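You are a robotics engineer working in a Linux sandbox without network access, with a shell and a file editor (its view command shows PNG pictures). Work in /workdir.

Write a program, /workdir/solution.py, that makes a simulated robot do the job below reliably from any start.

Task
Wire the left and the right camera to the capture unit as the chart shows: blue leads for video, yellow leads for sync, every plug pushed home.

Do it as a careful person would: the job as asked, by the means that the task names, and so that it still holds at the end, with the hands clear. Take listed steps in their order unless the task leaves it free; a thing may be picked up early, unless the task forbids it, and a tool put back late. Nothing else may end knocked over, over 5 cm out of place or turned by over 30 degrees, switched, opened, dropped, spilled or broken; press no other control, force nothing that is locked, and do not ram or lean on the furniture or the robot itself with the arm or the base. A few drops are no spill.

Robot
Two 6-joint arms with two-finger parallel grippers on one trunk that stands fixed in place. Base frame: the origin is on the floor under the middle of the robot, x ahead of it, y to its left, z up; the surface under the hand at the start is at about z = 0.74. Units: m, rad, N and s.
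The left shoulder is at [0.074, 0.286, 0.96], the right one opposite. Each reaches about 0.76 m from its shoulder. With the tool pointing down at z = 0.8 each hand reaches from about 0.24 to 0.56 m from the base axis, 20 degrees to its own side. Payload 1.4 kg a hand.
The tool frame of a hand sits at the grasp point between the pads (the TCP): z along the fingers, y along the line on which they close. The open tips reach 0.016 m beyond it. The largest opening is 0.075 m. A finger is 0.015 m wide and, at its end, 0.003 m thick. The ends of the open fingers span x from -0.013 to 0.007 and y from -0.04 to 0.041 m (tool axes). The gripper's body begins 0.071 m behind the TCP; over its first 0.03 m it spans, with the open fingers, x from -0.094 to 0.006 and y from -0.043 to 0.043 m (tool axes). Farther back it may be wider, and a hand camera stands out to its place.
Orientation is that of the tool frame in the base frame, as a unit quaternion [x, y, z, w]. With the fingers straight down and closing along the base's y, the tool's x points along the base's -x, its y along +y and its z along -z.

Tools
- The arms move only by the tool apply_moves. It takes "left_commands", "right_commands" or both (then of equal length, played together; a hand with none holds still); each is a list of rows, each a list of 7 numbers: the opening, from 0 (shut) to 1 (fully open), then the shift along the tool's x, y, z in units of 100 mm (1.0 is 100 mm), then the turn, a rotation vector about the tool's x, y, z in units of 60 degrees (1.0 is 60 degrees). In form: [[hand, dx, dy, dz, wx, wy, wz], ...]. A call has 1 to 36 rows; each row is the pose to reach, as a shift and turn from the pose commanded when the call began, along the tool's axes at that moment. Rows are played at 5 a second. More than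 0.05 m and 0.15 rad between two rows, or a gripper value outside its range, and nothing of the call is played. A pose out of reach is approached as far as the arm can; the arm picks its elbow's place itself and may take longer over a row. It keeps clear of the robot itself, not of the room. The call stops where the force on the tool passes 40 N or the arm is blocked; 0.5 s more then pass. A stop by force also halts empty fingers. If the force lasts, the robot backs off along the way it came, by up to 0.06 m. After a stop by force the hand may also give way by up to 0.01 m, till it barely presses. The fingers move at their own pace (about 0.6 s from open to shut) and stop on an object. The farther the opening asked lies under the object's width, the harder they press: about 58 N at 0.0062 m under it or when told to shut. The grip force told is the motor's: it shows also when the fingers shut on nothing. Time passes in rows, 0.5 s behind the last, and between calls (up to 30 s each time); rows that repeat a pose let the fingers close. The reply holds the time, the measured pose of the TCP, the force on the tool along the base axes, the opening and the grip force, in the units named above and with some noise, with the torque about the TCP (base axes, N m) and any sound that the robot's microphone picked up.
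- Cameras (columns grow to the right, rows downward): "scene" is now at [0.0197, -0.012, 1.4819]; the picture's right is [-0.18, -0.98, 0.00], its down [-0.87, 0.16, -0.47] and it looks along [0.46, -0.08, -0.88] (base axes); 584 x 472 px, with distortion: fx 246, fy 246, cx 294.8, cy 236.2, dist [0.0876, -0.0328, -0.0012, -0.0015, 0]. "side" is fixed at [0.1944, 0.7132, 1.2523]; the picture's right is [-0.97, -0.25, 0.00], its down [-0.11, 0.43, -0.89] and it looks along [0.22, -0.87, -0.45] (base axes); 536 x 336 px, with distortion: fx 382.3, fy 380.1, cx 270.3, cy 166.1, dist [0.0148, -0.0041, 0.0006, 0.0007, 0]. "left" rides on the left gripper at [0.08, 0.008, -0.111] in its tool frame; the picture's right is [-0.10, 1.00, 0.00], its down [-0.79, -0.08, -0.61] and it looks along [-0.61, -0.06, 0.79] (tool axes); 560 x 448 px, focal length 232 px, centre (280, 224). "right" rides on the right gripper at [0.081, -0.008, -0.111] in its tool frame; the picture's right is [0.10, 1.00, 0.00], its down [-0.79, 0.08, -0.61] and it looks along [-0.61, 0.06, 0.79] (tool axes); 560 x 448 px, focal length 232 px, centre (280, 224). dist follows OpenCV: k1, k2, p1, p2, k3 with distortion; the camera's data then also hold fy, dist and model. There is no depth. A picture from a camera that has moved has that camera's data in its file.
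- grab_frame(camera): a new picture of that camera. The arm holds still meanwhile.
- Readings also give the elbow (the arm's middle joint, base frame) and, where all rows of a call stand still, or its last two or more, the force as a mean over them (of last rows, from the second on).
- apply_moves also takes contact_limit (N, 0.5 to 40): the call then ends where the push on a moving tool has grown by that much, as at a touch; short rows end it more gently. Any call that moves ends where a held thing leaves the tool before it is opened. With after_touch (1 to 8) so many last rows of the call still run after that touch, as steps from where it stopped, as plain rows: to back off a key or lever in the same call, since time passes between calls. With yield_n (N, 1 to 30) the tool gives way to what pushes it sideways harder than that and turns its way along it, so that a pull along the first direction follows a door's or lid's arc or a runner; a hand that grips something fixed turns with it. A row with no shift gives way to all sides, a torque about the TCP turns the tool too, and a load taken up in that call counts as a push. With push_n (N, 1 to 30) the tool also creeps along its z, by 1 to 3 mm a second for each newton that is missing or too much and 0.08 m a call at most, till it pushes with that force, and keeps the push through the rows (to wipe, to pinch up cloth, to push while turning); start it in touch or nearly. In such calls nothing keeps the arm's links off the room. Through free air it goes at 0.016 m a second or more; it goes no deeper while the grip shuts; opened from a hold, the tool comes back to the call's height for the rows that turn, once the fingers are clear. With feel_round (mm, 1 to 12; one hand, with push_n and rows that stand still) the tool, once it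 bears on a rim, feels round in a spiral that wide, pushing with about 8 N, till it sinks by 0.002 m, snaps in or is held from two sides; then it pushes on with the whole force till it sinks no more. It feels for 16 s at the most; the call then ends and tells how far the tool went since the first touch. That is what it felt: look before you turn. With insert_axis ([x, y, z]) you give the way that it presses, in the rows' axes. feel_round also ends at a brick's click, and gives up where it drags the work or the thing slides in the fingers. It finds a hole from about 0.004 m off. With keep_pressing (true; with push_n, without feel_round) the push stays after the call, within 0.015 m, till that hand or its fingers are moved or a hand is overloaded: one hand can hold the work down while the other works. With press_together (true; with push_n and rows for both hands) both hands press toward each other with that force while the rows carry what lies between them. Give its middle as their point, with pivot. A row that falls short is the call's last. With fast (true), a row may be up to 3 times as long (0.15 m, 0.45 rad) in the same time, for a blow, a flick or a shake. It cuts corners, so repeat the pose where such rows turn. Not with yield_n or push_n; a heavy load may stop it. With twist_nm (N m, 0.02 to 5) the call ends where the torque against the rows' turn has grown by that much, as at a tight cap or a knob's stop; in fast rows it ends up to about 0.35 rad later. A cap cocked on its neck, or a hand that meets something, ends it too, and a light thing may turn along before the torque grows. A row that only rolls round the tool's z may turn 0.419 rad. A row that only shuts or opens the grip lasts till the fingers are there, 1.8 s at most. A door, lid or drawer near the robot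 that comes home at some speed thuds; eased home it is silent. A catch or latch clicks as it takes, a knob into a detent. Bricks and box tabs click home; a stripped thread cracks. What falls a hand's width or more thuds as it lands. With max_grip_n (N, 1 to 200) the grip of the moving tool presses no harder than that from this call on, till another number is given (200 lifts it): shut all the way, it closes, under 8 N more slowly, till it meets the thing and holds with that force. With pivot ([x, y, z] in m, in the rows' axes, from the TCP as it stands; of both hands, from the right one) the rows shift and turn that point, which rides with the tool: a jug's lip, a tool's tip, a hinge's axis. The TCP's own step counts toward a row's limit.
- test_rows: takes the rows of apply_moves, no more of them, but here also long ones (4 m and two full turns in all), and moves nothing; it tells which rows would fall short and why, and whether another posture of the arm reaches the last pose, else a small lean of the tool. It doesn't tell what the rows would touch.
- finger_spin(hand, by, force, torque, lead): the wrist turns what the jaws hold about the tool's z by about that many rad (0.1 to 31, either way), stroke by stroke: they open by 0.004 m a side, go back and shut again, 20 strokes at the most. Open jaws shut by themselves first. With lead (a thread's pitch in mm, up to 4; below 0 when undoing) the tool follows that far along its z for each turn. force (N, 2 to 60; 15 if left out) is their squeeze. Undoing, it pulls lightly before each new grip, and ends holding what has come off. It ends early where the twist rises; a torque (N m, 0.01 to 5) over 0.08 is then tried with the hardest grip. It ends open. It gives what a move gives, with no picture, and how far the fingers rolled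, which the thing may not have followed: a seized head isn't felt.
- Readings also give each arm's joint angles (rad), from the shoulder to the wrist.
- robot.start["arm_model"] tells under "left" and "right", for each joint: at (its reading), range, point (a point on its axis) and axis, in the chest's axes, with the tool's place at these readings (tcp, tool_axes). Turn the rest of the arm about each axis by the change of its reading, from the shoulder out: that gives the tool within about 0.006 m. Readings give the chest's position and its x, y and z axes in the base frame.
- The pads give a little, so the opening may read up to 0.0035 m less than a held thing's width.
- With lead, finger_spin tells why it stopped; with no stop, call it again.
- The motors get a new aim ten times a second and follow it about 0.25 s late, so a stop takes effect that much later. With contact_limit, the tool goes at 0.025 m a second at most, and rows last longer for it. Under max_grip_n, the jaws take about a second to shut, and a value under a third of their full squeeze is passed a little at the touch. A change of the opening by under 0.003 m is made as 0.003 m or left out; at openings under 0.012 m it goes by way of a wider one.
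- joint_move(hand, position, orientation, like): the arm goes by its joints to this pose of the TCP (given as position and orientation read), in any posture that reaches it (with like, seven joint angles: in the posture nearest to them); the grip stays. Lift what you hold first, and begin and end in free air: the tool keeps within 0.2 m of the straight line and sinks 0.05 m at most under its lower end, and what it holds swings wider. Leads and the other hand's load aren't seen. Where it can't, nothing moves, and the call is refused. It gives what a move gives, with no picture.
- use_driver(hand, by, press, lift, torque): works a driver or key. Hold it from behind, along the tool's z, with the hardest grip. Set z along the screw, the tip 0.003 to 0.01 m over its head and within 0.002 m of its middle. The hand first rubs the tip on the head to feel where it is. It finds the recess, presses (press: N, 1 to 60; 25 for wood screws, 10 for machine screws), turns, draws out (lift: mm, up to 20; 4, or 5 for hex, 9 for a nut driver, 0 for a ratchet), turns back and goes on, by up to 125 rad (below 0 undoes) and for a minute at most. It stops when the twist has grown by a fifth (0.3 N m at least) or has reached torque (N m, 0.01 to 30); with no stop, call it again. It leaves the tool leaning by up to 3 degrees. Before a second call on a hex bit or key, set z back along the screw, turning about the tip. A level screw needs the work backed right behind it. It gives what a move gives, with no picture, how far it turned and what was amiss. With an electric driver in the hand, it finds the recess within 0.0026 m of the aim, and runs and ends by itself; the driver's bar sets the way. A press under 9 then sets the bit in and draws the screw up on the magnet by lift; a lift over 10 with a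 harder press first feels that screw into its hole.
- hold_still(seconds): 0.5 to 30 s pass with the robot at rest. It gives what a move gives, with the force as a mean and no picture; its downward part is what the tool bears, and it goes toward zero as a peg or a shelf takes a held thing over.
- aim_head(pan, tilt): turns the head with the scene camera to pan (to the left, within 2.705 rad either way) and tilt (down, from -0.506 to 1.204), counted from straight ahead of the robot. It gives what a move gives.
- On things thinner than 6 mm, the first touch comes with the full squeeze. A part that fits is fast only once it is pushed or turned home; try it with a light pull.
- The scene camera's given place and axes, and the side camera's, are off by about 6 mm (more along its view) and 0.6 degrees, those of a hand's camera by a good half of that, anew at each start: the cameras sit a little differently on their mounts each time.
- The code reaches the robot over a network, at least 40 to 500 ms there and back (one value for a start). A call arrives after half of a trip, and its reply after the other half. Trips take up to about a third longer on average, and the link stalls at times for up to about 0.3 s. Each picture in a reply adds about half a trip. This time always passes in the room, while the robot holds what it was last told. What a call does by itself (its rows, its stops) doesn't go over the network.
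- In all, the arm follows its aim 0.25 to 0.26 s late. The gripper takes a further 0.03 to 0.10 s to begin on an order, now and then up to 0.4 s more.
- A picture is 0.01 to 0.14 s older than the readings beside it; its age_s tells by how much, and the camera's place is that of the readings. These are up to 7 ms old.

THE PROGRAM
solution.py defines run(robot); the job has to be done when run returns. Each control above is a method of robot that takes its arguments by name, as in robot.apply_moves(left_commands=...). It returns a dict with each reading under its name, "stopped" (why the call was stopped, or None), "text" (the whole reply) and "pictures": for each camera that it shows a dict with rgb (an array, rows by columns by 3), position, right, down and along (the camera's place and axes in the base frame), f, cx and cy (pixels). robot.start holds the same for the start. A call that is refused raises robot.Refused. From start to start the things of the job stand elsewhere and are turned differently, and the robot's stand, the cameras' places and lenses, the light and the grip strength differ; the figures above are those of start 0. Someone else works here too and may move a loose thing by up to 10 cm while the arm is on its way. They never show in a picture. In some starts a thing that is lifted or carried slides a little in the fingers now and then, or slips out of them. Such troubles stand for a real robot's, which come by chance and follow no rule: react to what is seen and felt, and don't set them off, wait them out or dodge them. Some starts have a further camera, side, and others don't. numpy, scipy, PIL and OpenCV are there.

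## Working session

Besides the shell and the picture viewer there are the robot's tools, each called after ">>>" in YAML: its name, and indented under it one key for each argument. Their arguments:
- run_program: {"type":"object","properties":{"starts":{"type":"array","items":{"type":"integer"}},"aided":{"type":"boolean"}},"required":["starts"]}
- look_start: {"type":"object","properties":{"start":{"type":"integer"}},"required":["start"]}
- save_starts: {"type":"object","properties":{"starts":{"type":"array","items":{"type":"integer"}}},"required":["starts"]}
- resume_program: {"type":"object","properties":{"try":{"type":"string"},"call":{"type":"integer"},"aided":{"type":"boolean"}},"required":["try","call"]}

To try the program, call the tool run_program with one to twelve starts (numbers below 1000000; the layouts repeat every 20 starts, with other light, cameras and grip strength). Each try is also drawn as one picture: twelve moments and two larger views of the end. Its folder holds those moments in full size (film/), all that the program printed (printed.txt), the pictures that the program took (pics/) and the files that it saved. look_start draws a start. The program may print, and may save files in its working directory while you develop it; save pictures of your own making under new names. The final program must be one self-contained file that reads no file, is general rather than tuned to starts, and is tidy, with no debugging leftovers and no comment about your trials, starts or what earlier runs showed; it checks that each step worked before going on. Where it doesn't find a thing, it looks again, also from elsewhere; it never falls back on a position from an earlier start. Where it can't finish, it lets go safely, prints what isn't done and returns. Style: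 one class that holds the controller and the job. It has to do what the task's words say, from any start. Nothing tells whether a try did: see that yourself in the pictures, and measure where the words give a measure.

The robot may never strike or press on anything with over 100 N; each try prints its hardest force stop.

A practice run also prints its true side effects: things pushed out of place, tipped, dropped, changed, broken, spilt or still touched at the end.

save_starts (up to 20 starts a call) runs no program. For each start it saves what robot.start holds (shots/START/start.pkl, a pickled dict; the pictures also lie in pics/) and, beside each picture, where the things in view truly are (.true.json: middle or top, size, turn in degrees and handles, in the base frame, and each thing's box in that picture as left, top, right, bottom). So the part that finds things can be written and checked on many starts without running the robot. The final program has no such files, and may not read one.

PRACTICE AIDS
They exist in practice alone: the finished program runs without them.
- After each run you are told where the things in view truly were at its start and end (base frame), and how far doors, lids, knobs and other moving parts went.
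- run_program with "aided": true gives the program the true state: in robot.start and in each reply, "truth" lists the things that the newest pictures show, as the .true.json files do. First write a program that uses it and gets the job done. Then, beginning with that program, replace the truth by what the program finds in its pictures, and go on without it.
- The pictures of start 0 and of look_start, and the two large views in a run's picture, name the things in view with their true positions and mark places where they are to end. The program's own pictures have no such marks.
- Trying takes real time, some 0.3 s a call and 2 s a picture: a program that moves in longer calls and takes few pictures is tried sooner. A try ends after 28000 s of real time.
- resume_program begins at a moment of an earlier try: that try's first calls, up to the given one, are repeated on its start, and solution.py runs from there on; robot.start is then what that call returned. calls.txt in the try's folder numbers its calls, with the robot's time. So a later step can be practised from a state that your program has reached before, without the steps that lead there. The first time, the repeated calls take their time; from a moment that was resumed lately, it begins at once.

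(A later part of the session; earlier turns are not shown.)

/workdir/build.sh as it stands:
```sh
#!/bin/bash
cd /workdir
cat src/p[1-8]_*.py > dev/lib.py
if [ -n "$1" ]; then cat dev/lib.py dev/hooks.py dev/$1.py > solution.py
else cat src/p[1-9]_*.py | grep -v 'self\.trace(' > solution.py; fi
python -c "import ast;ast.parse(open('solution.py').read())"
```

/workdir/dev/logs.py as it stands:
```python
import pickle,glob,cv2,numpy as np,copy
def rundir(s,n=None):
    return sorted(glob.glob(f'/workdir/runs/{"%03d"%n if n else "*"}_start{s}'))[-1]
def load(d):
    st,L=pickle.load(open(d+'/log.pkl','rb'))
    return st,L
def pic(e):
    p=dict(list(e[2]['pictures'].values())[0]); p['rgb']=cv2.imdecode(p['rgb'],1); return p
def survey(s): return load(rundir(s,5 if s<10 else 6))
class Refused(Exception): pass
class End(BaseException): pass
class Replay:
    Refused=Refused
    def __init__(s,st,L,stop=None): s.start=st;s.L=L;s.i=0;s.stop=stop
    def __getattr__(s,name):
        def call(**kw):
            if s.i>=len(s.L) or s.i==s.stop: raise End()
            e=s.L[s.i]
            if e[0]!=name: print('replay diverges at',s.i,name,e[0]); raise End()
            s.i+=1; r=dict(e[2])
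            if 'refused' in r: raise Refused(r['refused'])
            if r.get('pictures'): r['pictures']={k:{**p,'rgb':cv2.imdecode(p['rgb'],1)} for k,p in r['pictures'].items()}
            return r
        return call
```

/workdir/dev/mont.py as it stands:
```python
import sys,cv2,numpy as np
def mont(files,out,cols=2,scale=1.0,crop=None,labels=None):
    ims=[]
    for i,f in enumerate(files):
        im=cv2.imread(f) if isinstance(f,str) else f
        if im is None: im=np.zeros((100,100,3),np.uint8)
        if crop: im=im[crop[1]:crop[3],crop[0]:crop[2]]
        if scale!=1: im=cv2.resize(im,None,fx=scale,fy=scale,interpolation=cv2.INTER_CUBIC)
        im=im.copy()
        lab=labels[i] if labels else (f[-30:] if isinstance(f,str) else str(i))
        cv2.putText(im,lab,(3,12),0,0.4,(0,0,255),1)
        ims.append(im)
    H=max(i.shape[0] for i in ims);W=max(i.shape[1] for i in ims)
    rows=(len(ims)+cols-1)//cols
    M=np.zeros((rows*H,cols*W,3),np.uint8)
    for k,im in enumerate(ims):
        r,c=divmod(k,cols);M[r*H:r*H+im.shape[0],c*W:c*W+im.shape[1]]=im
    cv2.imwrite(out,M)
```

View /workdir/view/a.png

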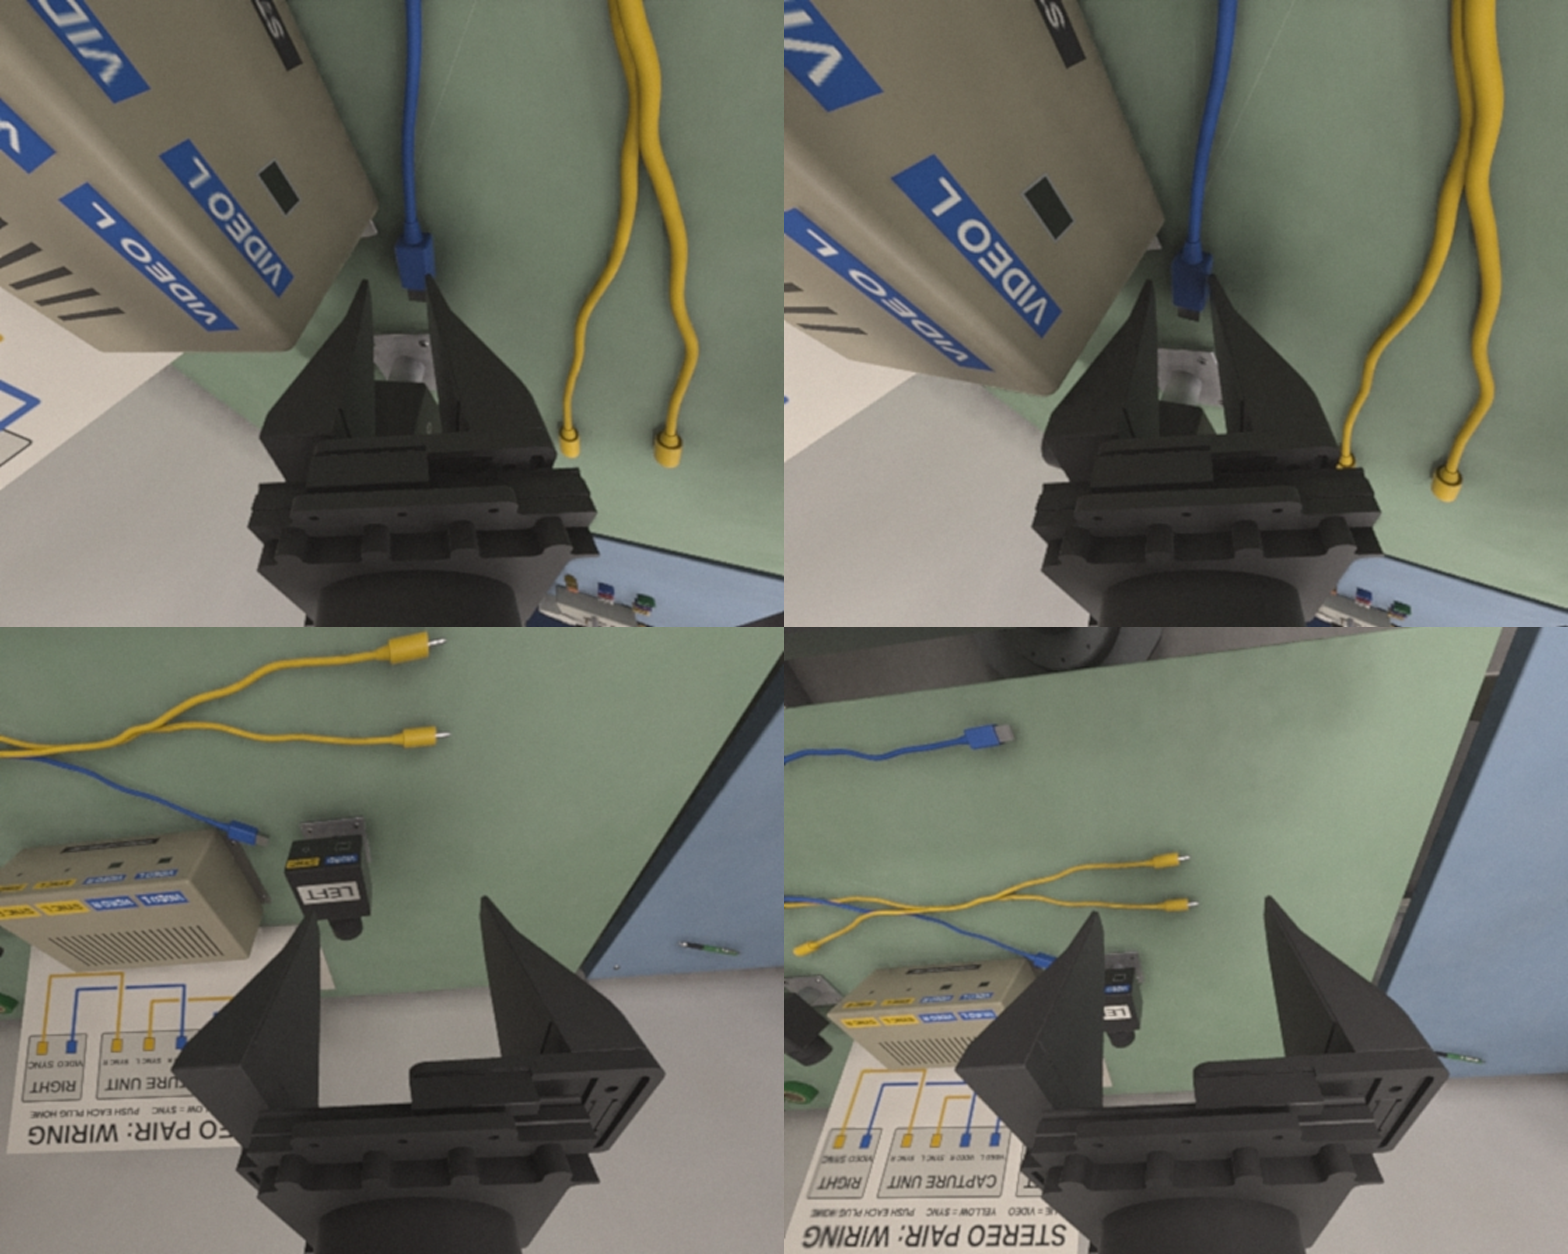

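```bash
cd /workdir && cat > solution.py <<'EOF'
def run(robot):
    def show(tag, r):
        print(tag, r.get("stopped"), r["left_position"], r["left_contact_force"], r["left_torque"], r["left_grip_width"], r.get("heard"))
    show("start", robot.start)
    show("shut", robot.apply_moves(left_commands=[[0, 0, 0, 0, 0, 0, 0]] * 3))
    robot.grab_frame(camera="left")
    show("shut", robot.apply_moves(left_commands=[[0, 0, 0, 0, 0, 0, 0]] * 3))
    robot.grab_frame(camera="left")
EOF
```

```text
(no output)
```

>>> resume_program:
  try: "031_start1011"
  call: 67

```text
start 1011: the program ran to its end; ended at 173 s after 4 calls; force stops 0; side effects: none; picture: runs/032_start1011/film.png
truly, at the start (base frame, m): video lead middle [0.233, -0.178, 0.743]; video plug middle [0.223, 0.07, 0.747], turned 2.0 degrees; video plug middle [0.244, -0.426, 0.747], turned -178.0 degrees; sync lead middle [0.393, -0.031, 0.743]; sync plug middle [0.418, 0.228, 0.747], turned 1.0 degrees; sync plug middle [0.369, -0.292, 0.747], turned 175.0 degrees; video lead middle [0.426, -0.183, 0.743]; video plug middle [0.477, 0.059, 0.747], turned -8.0 degrees; video plug middle [0.362, -0.421, 0.747], turned 169.0 degrees; sync lead middle [0.391, -0.036, 0.745]; sync plug middle [0.357, 0.222, 0.747], turned 3.0 degrees; sync plug middle [0.438, -0.293, 0.748], turned -171.0 degrees
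truly, at the end (base frame, m): video lead middle [0.233, -0.178, 0.743]; video plug middle [0.223, 0.07, 0.747], turned 2.0 degrees; video plug middle [0.244, -0.426, 0.747], turned -178.0 degrees; sync lead middle [0.393, -0.031, 0.743]; sync plug middle [0.418, 0.229, 0.747], turned -1.0 degrees; sync plug middle [0.37, -0.292, 0.747], turned 176.0 degrees; video lead middle [0.404, -0.183, 0.758]; video plug middle [0.493, 0.034, 0.747], turned -28.0 degrees; video plug middle [0.472, -0.332, 0.8], turned -90.0 degrees; sync lead middle [0.387, -0.037, 0.746]; sync plug middle [0.359, 0.222, 0.747], turned 3.0 degrees; sync plug middle [0.439, -0.291, 0.747], turned -163.0 degrees; wiring chart middle [0.736, -0.154, 0.873], turned -94.0 degrees
start None [0.4769, 0.0209, 0.7734] [0.3, 0.4, 4.5] [0.24, 0.0, -0.03] 0.0252 None
shut None [0.4795, 0.02, 0.7754] [-1.2, -0.1, 6.5] [0.49, -0.02, 0.05] 0.0 None
shut None [0.4796, 0.0201, 0.7753] [-0.8, -0.7, 6.7] [0.46, 0.02, 0.02] 0.0 None
```

```bash
cd /workdir && cp dev/final_candidate_a.py solution.py && md5sum solution.py && ls runs/032_start1011/pics runs/032_start1011/film | tail -30; python - <<'EOF'
import cv2,glob,numpy as np,json
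fs=sorted(glob.glob('/workdir/runs/032_start1011/pics/*left.png'))[-3:]+[sorted(glob.glob('/workdir/runs/032_start1011/film/*.png'))[-1]]
print(fs)
ims=[cv2.resize(cv2.imread(f),(784,627),interpolation=cv2.INTER_CUBIC) for f in fs]
cv2.imwrite('/workdir/view/a.png',np.vstack([np.hstack(ims[:2]),np.hstack(ims[2:])]))
EOF
```

```text
4ef458b4bcf7fe9219b7f3fac8a6a1c9  solution.py
runs/032_start1011/film:
00_0s.png
01_12s.png
02_29s.png
03_46s.png
04_72s.png
05_85s.png
06_92s.png
07_104s.png
08_118s.png
09_132s.png
10_157s.png
11_173s.png

runs/032_start1011/pics:
088_left.json
088_left.png
090_left.json
090_left.png
092_left.json
092_left.png
['/workdir/runs/032_start1011/pics/088_left.png', '/workdir/runs/032_start1011/pics/090_left.png', '/workdir/runs/032_start1011/pics/092_left.png', '/workdir/runs/032_start1011/film/11_173s.png']
```

View /workdir/view/a.png

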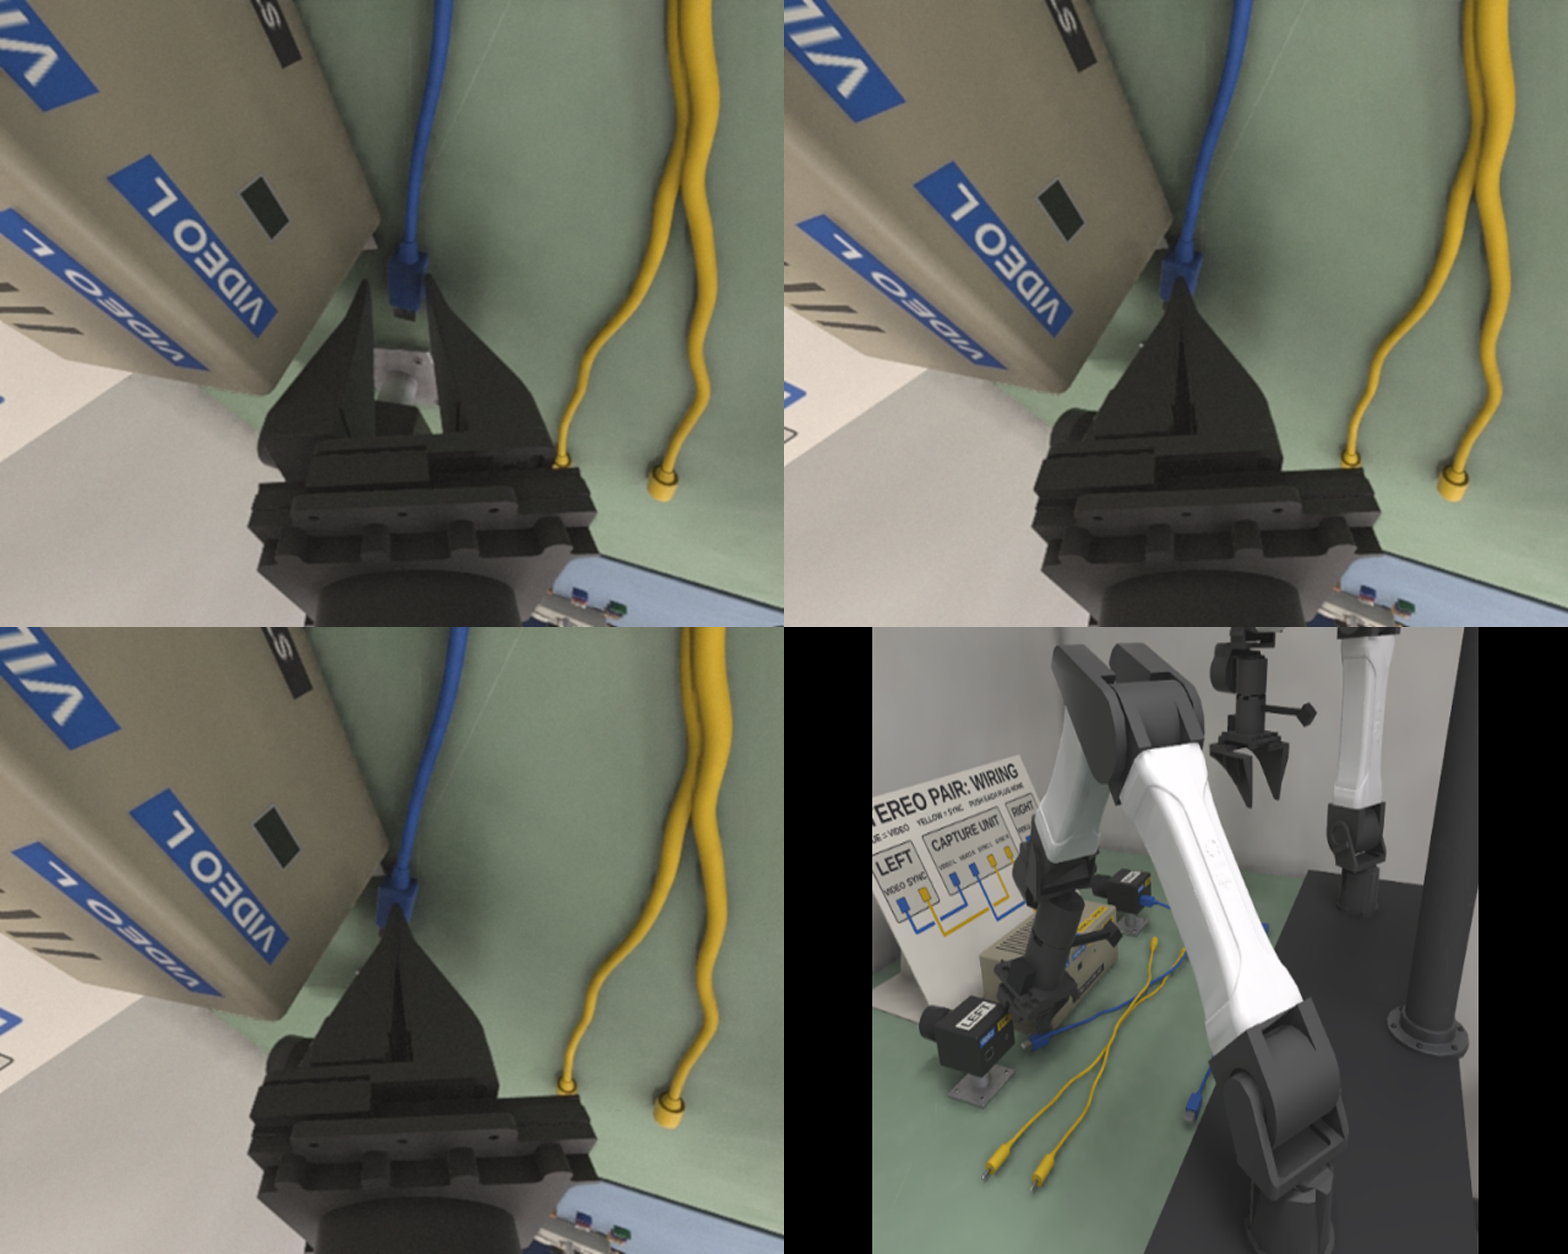

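```bash
cd /workdir && ./build.sh x_job
```

```text
(no output)
```

>>> run_program:
  starts: [52,53,54,55,56,57,58,59,60,61,62,63]
  aided: true

```text
start 52: the program ran to its end; ended at 873 s after 334 calls; force stops 0; side effects: none; picture: runs/033_start52/film.png
truly, at the start (base frame, m): video lead middle [0.242, -0.055, 0.743]; video plug middle [0.246, 0.193, 0.747], turned -1.0 degrees; video plug middle [0.239, -0.304, 0.747], turned 179.0 degrees; sync lead middle [0.341, 0.084, 0.743]; sync plug middle [0.328, 0.345, 0.747], turned 4.0 degrees; sync plug middle [0.336, -0.176, 0.747], turned 177.0 degrees; video lead middle [0.464, 0.067, 0.743]; video plug middle [0.488, 0.314, 0.747], turned -6.0 degrees; video plug middle [0.439, -0.18, 0.747], turned 174.0 degrees; sync lead middle [0.395, -0.053, 0.743]; sync plug middle [0.429, 0.206, 0.747], turned -8.0 degrees; sync plug middle [0.359, -0.311, 0.747], turned 173.0 degrees
truly, at the end (base frame, m): video lead middle [0.349, 0.166, 0.769]; video plug middle [0.473, 0.248, 0.8], turned -90.0 degrees; video plug middle [0.473, 0.068, 0.795], turned -90.0 degrees; sync lead middle [0.351, 0.092, 0.768]; sync plug middle [0.473, 0.212, 0.8], turned -90.0 degrees; sync plug middle [0.473, -0.036, 0.795], turned -90.0 degrees; video lead middle [0.36, -0.106, 0.767]; video plug middle [0.472, 0.016, 0.795], turned -90.0 degrees; video plug middle [0.472, -0.232, 0.8], turned -90.0 degrees; sync lead middle [0.348, -0.171, 0.766]; sync plug middle [0.473, -0.088, 0.795], turned -90.0 degrees; sync plug middle [0.473, -0.268, 0.8], turned -90.0 degrees
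seated 8 surveys 12

start 53: the program ran to its end; ended at 884 s after 378 calls; force stops 0; side effects: none; picture: runs/033_start53/film.png
truly, at the start (base frame, m): video lead middle [0.238, -0.053, 0.743]; video plug middle [0.259, 0.194, 0.747], turned -5.0 degrees; video plug middle [0.216, -0.301, 0.747], turned 175.0 degrees; sync lead middle [0.307, 0.009, 0.743]; sync plug middle [0.297, 0.27, 0.747], turned 2.0 degrees; sync plug middle [0.317, -0.251, 0.747], turned -178.0 degrees; video lead middle [0.408, -0.089, 0.743]; video plug middle [0.36, 0.154, 0.747], turned 11.0 degrees; video plug middle [0.456, -0.333, 0.747], turned -169.0 degrees; sync lead middle [0.407, 0.068, 0.743]; sync plug middle [0.352, 0.324, 0.747], turned 12.0 degrees; sync plug middle [0.46, -0.187, 0.747], turned -168.0 degrees
truly, at the end (base frame, m): video lead middle [0.35, 0.216, 0.769]; video plug middle [0.473, 0.298, 0.8], turned -90.0 degrees; video plug middle [0.473, 0.118, 0.795], turned -90.0 degrees; sync lead middle [0.344, -0.124, 0.768]; sync plug middle [0.473, -0.038, 0.795], turned -90.0 degrees; sync plug middle [0.473, -0.218, 0.8], turned -90.0 degrees; video lead middle [0.359, -0.057, 0.767]; video plug middle [0.472, 0.066, 0.795], turned -90.0 degrees; video plug middle [0.472, -0.182, 0.8], turned -90.0 degrees; sync lead middle [0.353, 0.137, 0.766]; sync plug middle [0.473, 0.262, 0.8], turned -90.0 degrees; sync plug middle [0.473, 0.014, 0.795], turned -90.0 degrees
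Setback: the fingers do not land beside the plug
seated 8 surveys 14

start 54: the program ran to its end; ended at 710 s after 306 calls; force stops 0; side effects: none; picture: runs/033_start54/film.png
truly, at the start (base frame, m): video lead middle [0.304, 0.058, 0.743]; video plug middle [0.283, 0.306, 0.747], turned 5.0 degrees; video plug middle [0.325, -0.19, 0.747], turned -175.0 degrees; sync lead middle [0.458, 0.082, 0.745]; sync plug middle [0.441, 0.336, 0.747], turned -9.0 degrees; sync plug middle [0.464, -0.173, 0.747], turned 168.0 degrees; video lead middle [0.439, 0.088, 0.743]; video plug middle [0.49, 0.332, 0.747], turned -11.0 degrees; video plug middle [0.39, -0.156, 0.747], turned 169.0 degrees; sync lead middle [0.511, -0.11, 0.743]; sync plug middle [0.475, 0.148, 0.747], turned 8.0 degrees; sync plug middle [0.547, -0.369, 0.747], turned -172.0 degrees
truly, at the end (base frame, m): video lead middle [0.407, -0.106, 0.77]; video plug middle [0.522, 0.016, 0.795], turned -90.0 degrees; video plug middle [0.522, -0.232, 0.8], turned -90.0 degrees; sync lead middle [0.405, 0.08, 0.766]; sync plug middle [0.523, 0.212, 0.8], turned -90.0 degrees; sync plug middle [0.523, -0.036, 0.795], turned -90.0 degrees; video lead middle [0.401, 0.161, 0.769]; video plug middle [0.523, 0.248, 0.8], turned -90.0 degrees; video plug middle [0.522, 0.068, 0.795], turned -90.0 degrees; sync lead middle [0.408, -0.146, 0.766]; sync plug middle [0.523, -0.088, 0.795], turned -91.0 degrees; sync plug middle [0.523, -0.268, 0.8], turned -90.0 degrees
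seated 8 surveys 10

start 55: the program ran to its end; ended at 881 s after 375 calls; force stops 0; side effects: none; picture: runs/033_start55/film.png
truly, at the start (base frame, m): video lead middle [0.344, 0.015, 0.744]; video plug middle [0.38, 0.261, 0.747], turned -4.0 degrees; video plug middle [0.301, -0.23, 0.747], turned 173.0 degrees; sync lead middle [0.329, -0.005, 0.743]; sync plug middle [0.323, 0.255, 0.747], turned -2.0 degrees; sync plug middle [0.334, -0.265, 0.747], turned 178.0 degrees; video lead middle [0.43, -0.228, 0.743]; video plug middle [0.486, 0.014, 0.747], turned -13.0 degrees; video plug middle [0.372, -0.47, 0.747], turned 167.0 degrees; sync lead middle [0.442, -0.004, 0.743]; sync plug middle [0.484, 0.25, 0.747], turned -7.0 degrees; sync plug middle [0.334, -0.233, 0.755], turned 139.0 degrees
truly, at the end (base frame, m): video lead middle [0.399, 0.065, 0.769]; video plug middle [0.523, 0.148, 0.8], turned -90.0 degrees; video plug middle [0.522, -0.032, 0.795], turned -90.0 degrees; sync lead middle [0.393, -0.275, 0.769]; sync plug middle [0.523, -0.188, 0.795], turned -90.0 degrees; sync plug middle [0.523, -0.368, 0.8], turned -90.0 degrees; video lead middle [0.41, -0.205, 0.767]; video plug middle [0.522, -0.084, 0.795], turned -90.0 degrees; video plug middle [0.522, -0.332, 0.8], turned -90.0 degrees; sync lead middle [0.402, -0.013, 0.767]; sync plug middle [0.523, 0.112, 0.8], turned -90.0 degrees; sync plug middle [0.523, -0.136, 0.795], turned -90.0 degrees
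Setback: the right arm's move fell short: stopped in row 5 (right hand): the held thing left the tool
seated 8 surveys 13

start 56: the program ran to its end; ended at 729 s after 310 calls; force stops 0; side effects: none; picture: runs/033_start56/film.png
truly, at the start (base frame, m): video lead middle [0.292, -0.057, 0.743]; video plug middle [0.312, 0.191, 0.747], turned -5.0 degrees; video plug middle [0.271, -0.304, 0.747], turned 175.0 degrees; sync lead middle [0.383, -0.158, 0.743]; sync plug middle [0.375, 0.103, 0.747], turned 2.0 degrees; sync plug middle [0.391, -0.419, 0.747], turned -178.0 degrees; video lead middle [0.403, 0.031, 0.743]; video plug middle [0.405, 0.28, 0.747], turned -1.0 degrees; video plug middle [0.409, -0.217, 0.747], turned -176.0 degrees; sync lead middle [0.472, 0.073, 0.743]; sync plug middle [0.479, 0.334, 0.747], turned -2.0 degrees; sync plug middle [0.463, -0.188, 0.747], turned 178.0 degrees
truly, at the end (base frame, m): video lead middle [0.406, -0.155, 0.772]; video plug middle [0.522, -0.034, 0.795], turned -90.0 degrees; video plug middle [0.522, -0.282, 0.8], turned -90.0 degrees; sync lead middle [0.393, -0.225, 0.769]; sync plug middle [0.523, -0.138, 0.795], turned -90.0 degrees; sync plug middle [0.523, -0.318, 0.8], turned -90.0 degrees; video lead middle [0.403, 0.102, 0.769]; video plug middle [0.523, 0.198, 0.8], turned -90.0 degrees; video plug middle [0.522, 0.018, 0.795], turned -90.0 degrees; sync lead middle [0.403, 0.038, 0.766]; sync plug middle [0.523, 0.162, 0.8], turned -90.0 degrees; sync plug middle [0.523, -0.086, 0.795], turned -90.0 degrees
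seated 8 surveys 11

start 57: the program ran to its end; ended at 818 s after 344 calls; force stops 0; side effects: none; picture: runs/033_start57/film.png
truly, at the start (base frame, m): video lead middle [0.266, -0.094, 0.743]; video plug middle [0.261, 0.154, 0.747], turned 1.0 degrees; video plug middle [0.271, -0.343, 0.747], turned -179.0 degrees; sync lead middle [0.451, -0.07, 0.743]; sync plug middle [0.389, 0.183, 0.747], turned 13.0 degrees; sync plug middle [0.506, -0.325, 0.747], turned -173.0 degrees; video lead middle [0.484, -0.129, 0.745]; video plug middle [0.525, 0.114, 0.747], turned 1.0 degrees; video plug middle [0.4, -0.361, 0.747], turned 158.0 degrees; sync lead middle [0.465, -0.036, 0.744]; sync plug middle [0.447, 0.215, 0.747], turned 23.0 degrees; sync plug middle [0.461, -0.288, 0.747], turned -166.0 degrees
truly, at the end (base frame, m): video lead middle [0.4, 0.067, 0.769]; video plug middle [0.523, 0.148, 0.8], turned -90.0 degrees; video plug middle [0.522, -0.032, 0.795], turned -91.0 degrees; sync lead middle [0.396, -0.256, 0.768]; sync plug middle [0.523, -0.188, 0.795], turned -90.0 degrees; sync plug middle [0.523, -0.368, 0.8], turned -91.0 degrees; video lead middle [0.41, -0.208, 0.767]; video plug middle [0.522, -0.084, 0.795], turned -90.0 degrees; video plug middle [0.522, -0.332, 0.799], turned -90.0 degrees; sync lead middle [0.402, -0.014, 0.765]; sync plug middle [0.523, 0.112, 0.8], turned -90.0 degrees; sync plug middle [0.523, -0.136, 0.795], turned -90.0 degrees
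Setback: no plug can be taken as the leads lie
Setback: the fingers came down on something
seated 8 surveys 13

start 58: the program ran to its end; ended at 791 s after 328 calls; force stops 0; side effects: none; picture: runs/033_start58/film.png
truly, at the start (base frame, m): video lead middle [0.357, 0.044, 0.744]; video plug middle [0.344, 0.288, 0.747], turned 14.0 degrees; video plug middle [0.295, -0.19, 0.748], turned 154.0 degrees; sync lead middle [0.301, 0.021, 0.743]; sync plug middle [0.267, 0.278, 0.747], turned 1.0 degrees; sync plug middle [0.353, -0.234, 0.747], turned -171.0 degrees; video lead middle [0.479, 0.086, 0.743]; video plug middle [0.461, 0.334, 0.747], turned 4.0 degrees; video plug middle [0.495, -0.162, 0.747], turned -176.0 degrees; sync lead middle [0.421, 0.041, 0.743]; sync plug middle [0.422, 0.302, 0.747], turned 0.0 degrees; sync plug middle [0.419, -0.22, 0.747], turned 180.0 degrees
truly, at the end (base frame, m): video lead middle [0.405, -0.112, 0.771]; video plug middle [0.523, 0.016, 0.795], turned -90.0 degrees; video plug middle [0.522, -0.232, 0.8], turned -90.0 degrees; sync lead middle [0.402, -0.15, 0.77]; sync plug middle [0.523, -0.088, 0.795], turned -90.0 degrees; sync plug middle [0.523, -0.268, 0.8], turned -90.0 degrees; video lead middle [0.404, 0.14, 0.769]; video plug middle [0.522, 0.247, 0.8], turned -89.0 degrees; video plug middle [0.523, 0.068, 0.795], turned -90.0 degrees; sync lead middle [0.402, 0.097, 0.766]; sync plug middle [0.523, 0.212, 0.8], turned -90.0 degrees; sync plug middle [0.523, -0.036, 0.795], turned -90.0 degrees
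seated 8 surveys 12

start 59: the program ran to its end; ended at 1231 s after 449 calls; force stops 0; side effects: none; picture: runs/033_start59/film.png
truly, at the start (base frame, m): video lead middle [0.231, 0.068, 0.743]; video plug middle [0.249, 0.316, 0.747], turned -4.0 degrees; video plug middle [0.213, -0.18, 0.747], turned 176.0 degrees; sync lead middle [0.416, 0.203, 0.743]; sync plug middle [0.391, 0.462, 0.747], turned 1.0 degrees; sync plug middle [0.49, -0.045, 0.747], turned -155.0 degrees; video lead middle [0.401, -0.033, 0.743]; video plug middle [0.431, 0.213, 0.747], turned -14.0 degrees; video plug middle [0.386, -0.28, 0.747], turned 177.0 degrees; sync lead middle [0.377, 0.122, 0.743]; sync plug middle [0.345, 0.381, 0.747], turned 7.0 degrees; sync plug middle [0.414, -0.136, 0.747], turned -168.0 degrees
truly, at the end (base frame, m): video lead middle [0.387, 0.193, 0.785]; video plug middle [0.473, 0.348, 0.8], turned -90.0 degrees; video plug middle [0.473, 0.167, 0.795], turned -89.0 degrees; sync lead middle [0.354, 0.179, 0.765]; sync plug middle [0.473, 0.312, 0.8], turned -90.0 degrees; sync plug middle [0.473, 0.064, 0.795], turned -90.0 degrees; video lead middle [0.361, -0.023, 0.768]; video plug middle [0.473, 0.116, 0.795], turned -90.0 degrees; video plug middle [0.472, -0.133, 0.8], turned -89.0 degrees; sync lead middle [0.364, -0.035, 0.769]; sync plug middle [0.473, 0.012, 0.795], turned -92.0 degrees; sync plug middle [0.473, -0.168, 0.8], turned -91.0 degrees
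Setback: the right arm's move fell short: stopped in row 7 (right hand): the held thing left the tool
Setback: the fingers did not close on the plug as they should
Setback: a video plug lay on its side
seated 8 surveys 17

start 60: the program ran to its end; ended at 988 s after 382 calls; force stops 0; side effects: none; picture: runs/033_start60/film.png
truly, at the start (base frame, m): video lead middle [0.243, -0.04, 0.743]; video plug middle [0.263, 0.208, 0.747], turned -5.0 degrees; video plug middle [0.222, -0.288, 0.747], turned 175.0 degrees; sync lead middle [0.395, -0.036, 0.743]; sync plug middle [0.367, 0.223, 0.747], turned 4.0 degrees; sync plug middle [0.423, -0.295, 0.747], turned -175.0 degrees; video lead middle [0.325, -0.03, 0.743]; video plug middle [0.333, 0.219, 0.747], turned -2.0 degrees; video plug middle [0.316, -0.278, 0.747], turned 178.0 degrees; sync lead middle [0.401, -0.11, 0.746]; sync plug middle [0.411, 0.151, 0.747], turned 177.0 degrees; sync plug middle [0.401, -0.371, 0.747], turned 1.0 degrees
truly, at the end (base frame, m): video lead middle [0.356, -0.204, 0.77]; video plug middle [0.473, -0.084, 0.795], turned -90.0 degrees; video plug middle [0.472, -0.332, 0.8], turned -90.0 degrees; sync lead middle [0.353, -0.014, 0.765]; sync plug middle [0.473, 0.112, 0.8], turned -90.0 degrees; sync plug middle [0.473, -0.136, 0.795], turned -90.0 degrees; video lead middle [0.351, 0.061, 0.769]; video plug middle [0.473, 0.148, 0.8], turned -90.0 degrees; video plug middle [0.472, -0.032, 0.795], turned -90.0 degrees; sync lead middle [0.361, -0.235, 0.77]; sync plug middle [0.473, -0.188, 0.795], turned 89.0 degrees; sync plug middle [0.473, -0.368, 0.8], turned 90.0 degrees
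Setback: the fingers did not close on the plug as they should
Setback: the fingers do not land beside the plug
Setback: a sync plug is not between the fingers
seated 8 surveys 14

start 61: the program ran to its end; ended at 761 s after 309 calls; force stops 0; side effects: none; picture: runs/033_start61/film.png
truly, at the start (base frame, m): video lead middle [0.241, 0.099, 0.743]; video plug middle [0.233, 0.348, 0.747], turned 2.0 degrees; video plug middle [0.249, -0.149, 0.747], turned -178.0 degrees; sync lead middle [0.298, 0.073, 0.743]; sync plug middle [0.294, 0.334, 0.747], turned 1.0 degrees; sync plug middle [0.302, -0.188, 0.747], turned -179.0 degrees; video lead middle [0.444, 0.109, 0.743]; video plug middle [0.435, 0.357, 0.747], turned 3.0 degrees; video plug middle [0.45, -0.139, 0.747], turned -178.0 degrees; sync lead middle [0.392, 0.003, 0.743]; sync plug middle [0.394, 0.263, 0.747], turned 8.0 degrees; sync plug middle [0.361, -0.256, 0.747], turned 173.0 degrees
truly, at the end (base frame, m): video lead middle [0.357, -0.055, 0.769]; video plug middle [0.473, 0.066, 0.795], turned -90.0 degrees; video plug middle [0.472, -0.182, 0.8], turned -90.0 degrees; sync lead middle [0.351, 0.143, 0.767]; sync plug middle [0.473, 0.262, 0.8], turned -90.0 degrees; sync plug middle [0.473, 0.014, 0.795], turned -90.0 degrees; video lead middle [0.38, 0.155, 0.774]; video plug middle [0.473, 0.298, 0.8], turned -90.0 degrees; video plug middle [0.473, 0.118, 0.795], turned -90.0 degrees; sync lead middle [0.375, -0.077, 0.767]; sync plug middle [0.473, -0.038, 0.795], turned -91.0 degrees; sync plug middle [0.473, -0.218, 0.8], turned -90.0 degrees
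seated 8 surveys 11

start 62: the program ran to its end; ended at 998 s after 404 calls; force stops 0; side effects: none; picture: runs/033_start62/film.png
truly, at the start (base frame, m): video lead middle [0.232, 0.036, 0.743]; video plug middle [0.234, 0.285, 0.747], turned -1.0 degrees; video plug middle [0.229, -0.212, 0.747], turned 179.0 degrees; sync lead middle [0.427, 0.208, 0.748]; sync plug middle [0.422, 0.469, 0.747], turned 5.0 degrees; sync plug middle [0.405, -0.052, 0.747], turned 178.0 degrees; video lead middle [0.342, 0.139, 0.743]; video plug middle [0.342, 0.387, 0.747], turned -3.0 degrees; video plug middle [0.344, -0.109, 0.747], turned -180.0 degrees; sync lead middle [0.443, 0.042, 0.743]; sync plug middle [0.35, 0.281, 0.747], turned 32.0 degrees; sync plug middle [0.499, -0.21, 0.747], turned -163.0 degrees
truly, at the end (base frame, m): video lead middle [0.357, -0.005, 0.769]; video plug middle [0.472, 0.116, 0.795], turned -90.0 degrees; video plug middle [0.472, -0.132, 0.8], turned -90.0 degrees; sync lead middle [0.35, 0.187, 0.767]; sync plug middle [0.473, 0.312, 0.8], turned -93.0 degrees; sync plug middle [0.473, 0.064, 0.795], turned 89.0 degrees; video lead middle [0.378, 0.206, 0.78]; video plug middle [0.473, 0.348, 0.8], turned -90.0 degrees; video plug middle [0.473, 0.168, 0.795], turned -89.0 degrees; sync lead middle [0.374, -0.027, 0.768]; sync plug middle [0.473, 0.012, 0.795], turned -92.0 degrees; sync plug middle [0.473, -0.168, 0.8], turned -90.0 degrees
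Setback: the plug has slid in the fingers
seated 8 surveys 13

start 63: the program ran to its end; ended at 926 s after 387 calls; force stops 0; side effects: none; picture: runs/033_start63/film.png
truly, at the start (base frame, m): video lead middle [0.224, -0.095, 0.743]; video plug middle [0.229, 0.154, 0.747], turned -1.0 degrees; video plug middle [0.22, -0.343, 0.747], turned 179.0 degrees; sync lead middle [0.296, -0.171, 0.743]; sync plug middle [0.318, 0.088, 0.747], turned 6.0 degrees; sync plug middle [0.233, -0.423, 0.747], turned 165.0 degrees; video lead middle [0.388, -0.021, 0.744]; video plug middle [0.432, 0.223, 0.747], turned -5.0 degrees; video plug middle [0.33, -0.262, 0.747], turned 169.0 degrees; sync lead middle [0.4, -0.007, 0.744]; sync plug middle [0.383, 0.254, 0.747], turned -174.0 degrees; sync plug middle [0.413, -0.267, 0.747], turned 3.0 degrees
truly, at the end (base frame, m): video lead middle [0.358, -0.203, 0.769]; video plug middle [0.472, -0.084, 0.795], turned -90.0 degrees; video plug middle [0.472, -0.332, 0.8], turned -90.0 degrees; sync lead middle [0.38, -0.219, 0.77]; sync plug middle [0.473, -0.188, 0.795], turned -91.0 degrees; sync plug middle [0.473, -0.368, 0.8], turned -91.0 degrees; video lead middle [0.373, 0.011, 0.774]; video plug middle [0.473, 0.148, 0.8], turned -90.0 degrees; video plug middle [0.472, -0.032, 0.795], turned -90.0 degrees; sync lead middle [0.353, -0.009, 0.772]; sync plug middle [0.473, 0.112, 0.8], turned 90.0 degrees; sync plug middle [0.473, -0.136, 0.795], turned 90.0 degrees
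seated 8 surveys 13
```

```bash
cd /workdir; grep -E "SURVEY|PLUG IN|SHIFT|SETBACK|UNPLUG" runs/033_start57/trace.txt | cut -c1-200; cd dev; cat maps.py; python maps.py 57 33
```

```text
26 SURVEY 0 0 c22 byinf pp | 0 c9 byinf pp | 1 c22 by20 pp | 1 c19 by20 pp []
26 PLUG IN 0.45 ('camera', 'right', 0) right (10, 35, 0) 0.0336 [ 423.7 -381.3  747. ] -108.0
56 SURVEY 1 0 c19 byinf pS | 0 c9 byinf pp | 1 c21 by21 pp | 1 c19 by21 pp [-0.2]
56 PLUG IN -0.7 ('unit', 'right', 0) left (0, 35, 0) 0.0312 [523.   64.1 747. ] 60.0
85 SURVEY 2 0 c10 byinf pp | 0 c11 byinf SS | 1 c20 by21 pp | 1 c17 by21 pp [-0.3  0.1]
85 PLUG IN 0.64 ('camera', 'left', 1) left (-20, 35, 0) 0.0332 [445.1 231.7 747. ] 102.0
113 SURVEY 3 0 c10 by74 pp | 0 c11 by74 SS | 1 c21 by18 pp | 1 c19 by18 pS [-0.4  0.1 -0.6]
113 PLUG IN -0.7 ('unit', 'left', 1) right (0, 35, 0) 0.0284 [ 491.7 -300.8  747. ] -66.0
141 SURVEY 4 0 c9 byinf pp | 0 c11 byinf SS | 1 c20 by45 pp | 1 c13 by45 SS [-0.4  0.1 -0.8 -0.2]
141 PLUG IN 1.55 ('unit', 'right', 1) right (0, 35, 0) 0.0284 [383.7 187.3 747. ] 108.0
178 SURVEY 5 0 c9 byinf pp | 0 c12 byinf SS | 1 c42 by20 SH | 1 c12 by20 SS [-0.5  0.  -0.4 -0.1 -0.2]
178 SHIFT 2.87 ('camera', 'left', 0) left 0 (180, 35, 0) 0.0312 [260.5 149.9 747. ] 96.0 [  40.8   43.1    0.    -0.    -0.  -523.6]
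206 SURVEY 6 0 c9 byinf pp | 0 c11 byinf SS | 1 c41 by19 SH | 1 c12 by19 SS [-0.3  0.1 -0.6  0.  -0.4]
206 PLUG IN 2.13 ('camera', 'left', 0) left (-10, 35, 0) 0.0336 [298.3 189.3 747. ] 72.0
235 SURVEY 7 0 c17 by69 pS | 0 c12 by69 SS | 1 c42 by17 SH | 1 c15 by17 SS [-0.4 -0.3 -0.1 -0.3 -0.2 -0.4]
235 PLUG IN -0.56 ('unit', 'left', 0) left (0, 35, 0) 0.0312 [ 288.5 -245.9  747. ] -96.0
266 SURVEY 8 0 c12 by120 SS | 0 c14 by120 SS | 1 c43 by19 SH | 1 c14 by19 SS [-0.3  0.1 -0.2 -0.1 -0.2 -0.1 -0.2]
266 SETBACK no plug can be taken as the leads lie
274 SURVEY 9 0 c16 by102 SS | 0 c13 by102 SS | 1 c42 by15 pS | 1 c16 by15 SS [-0.6  0.2 -0.5  0.1 -0.5 -0.1 -0. ]
274 SHIFT 0.54 ('camera', 'right', 1) right 7 (0, 10, 0) 0.022 [ 519.5 -337.9  747. ] -84.0 [-67.7 -77.9   0.    0.    0.  523.6]
279 SETBACK the fingers came down on something
290 SURVEY 10 0 c16 by93 SS | 0 c13 by93 SS | 1 c40 by14 pS | 1 c16 by14 SS [-0.5  0.1 -0.4  0.1 -0.1 -0.1 -0. ]
290 SHIFT 0.62 ('camera', 'right', 1) right 5 (0, 35, 0) 0.022 [ 519.5 -337.9  747. ] -84.0 [-63.8 -75.9   0.   -0.    0.  523.6]
310 SURVEY 11 0 c13 by130 SS | 0 c14 by130 SS | 1 c26 by17 pS | 1 c14 by17 SS [-0.6  0.2 -0.2  0.1 -0.5  0.1 -0.3]
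310 PLUG IN -0.7 ('camera', 'right', 1) right (0, 35, 0) 0.0284 [ 505.4 -408.4  747. ] -48.0
342 SURVEY 12 0 c12 by126 SS | 0 c14 by126 SS | 1 c12 by75 SS | 1 c14 by75 SS [-0.4  0.2  0.2  0.2 -0.6 -0.  -0.7 -0.2]
import sys,glob; sys.path.insert(0,'/workdir/dev')
from mont import mont
from logs import rundir
d=rundir(int(sys.argv[1]),int(sys.argv[2])); f=sorted(glob.glob(d+'/map*.png'))
a,b=(int(sys.argv[3]),int(sys.argv[4])) if len(sys.argv)>3 else (0,99)
mont(f[a:b],'/workdir/view/a.png',3,1.0,labels=[x[-9:-4] for x in f[a:b]])
```

View /workdir/view/a.png

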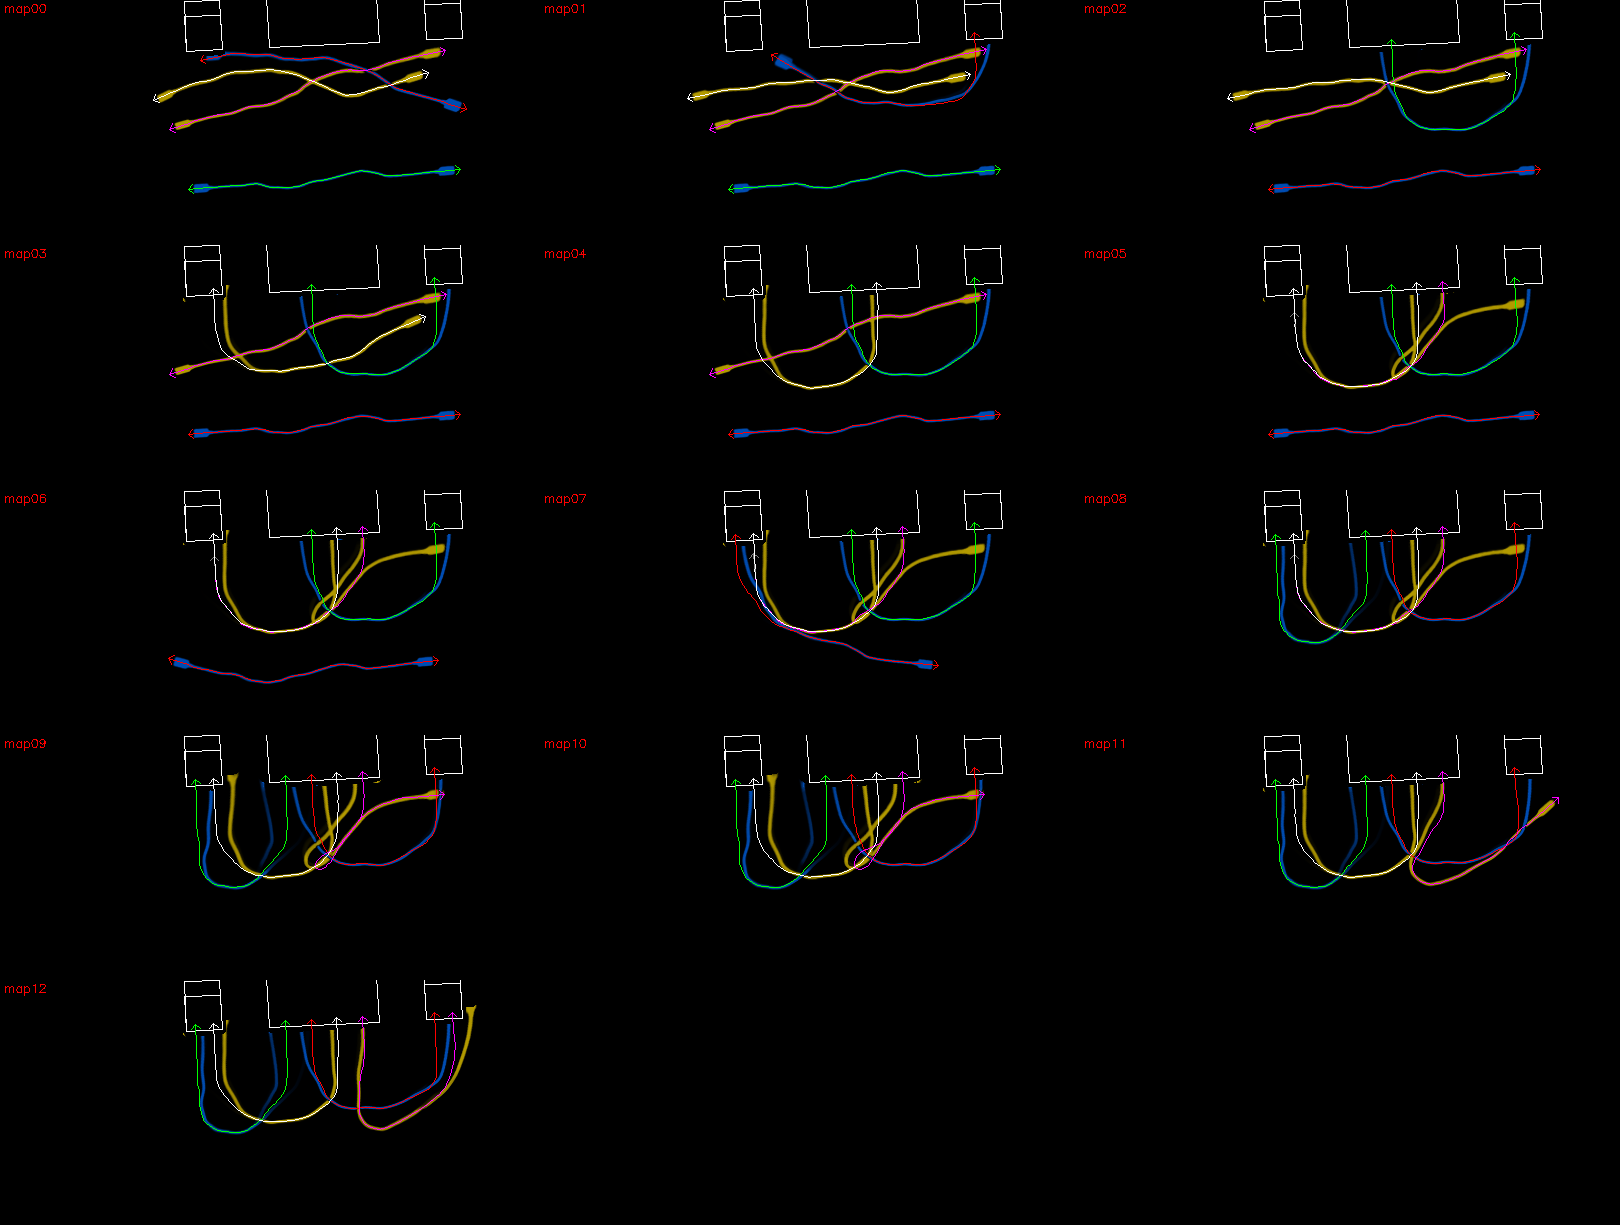

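```bash
cd /workdir/dev && cat logs.py; cat tr.py | head -40; grep -l "find_leads" *.py; nproc; ls -d ../runs/0*/states.pkl | wc -l
```

```text
import pickle,glob,cv2,numpy as np,copy
def rundir(s,n=None):
    return sorted(glob.glob(f'/workdir/runs/{"%03d"%n if n else "*"}_start{s}'))[-1]
def load(d):
    st,L=pickle.load(open(d+'/log.pkl','rb'))
    return st,L
def pic(e):
    p=dict(list(e[2]['pictures'].values())[0]); p['rgb']=cv2.imdecode(p['rgb'],1); return p
def survey(s): return load(rundir(s,5 if s<10 else 6))
class Refused(Exception): pass
class End(BaseException): pass
class Replay:
    Refused=Refused
    def __init__(s,st,L,stop=None): s.start=st;s.L=L;s.i=0;s.stop=stop
    def __getattr__(s,name):
        def call(**kw):
            if s.i>=len(s.L) or s.i==s.stop: raise End()
            e=s.L[s.i]
            if e[0]!=name: print('replay diverges at',s.i,name,e[0]); raise End()
            s.i+=1; r=dict(e[2])
            if 'refused' in r: raise Refused(r['refused'])
            if r.get('pictures'): r['pictures']={k:{**p,'rgb':cv2.imdecode(p['rgb'],1)} for k,p in r['pictures'].items()}
            return r
        return call
import sys; sys.path.insert(0,'/workdir/dev')
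from logs import *
n,s,cs=sys.argv[1].split(':'); st,L=load(rundir(int(s),int(n)))
for c in cs.split(','):
    i=int(c)-1
    while L[i][0]!='grab_frame': i-=1
    r=L[i][2]; P=pic(L[i]); p=np.array(P['position'])+0.13*np.array(P['along'])
    T=sorted([t for t in r.get('truth',[]) if 'plug' in t['name']],key=lambda t:np.linalg.norm(p-t['centre']))
    print(c,[(t['name'][:5],t['centre'],t['yaw'],t['tilt'],t.get('foot_top_z')) for t in T[:int(sys.argv[2]) if len(sys.argv)>2 else 1]])
dumpfits.py
dumprig.py
final_candidate_a.py
fits.py
hov.py
lib.py
lib024.py
t14.py
t18.py
t9.py
2
83
```

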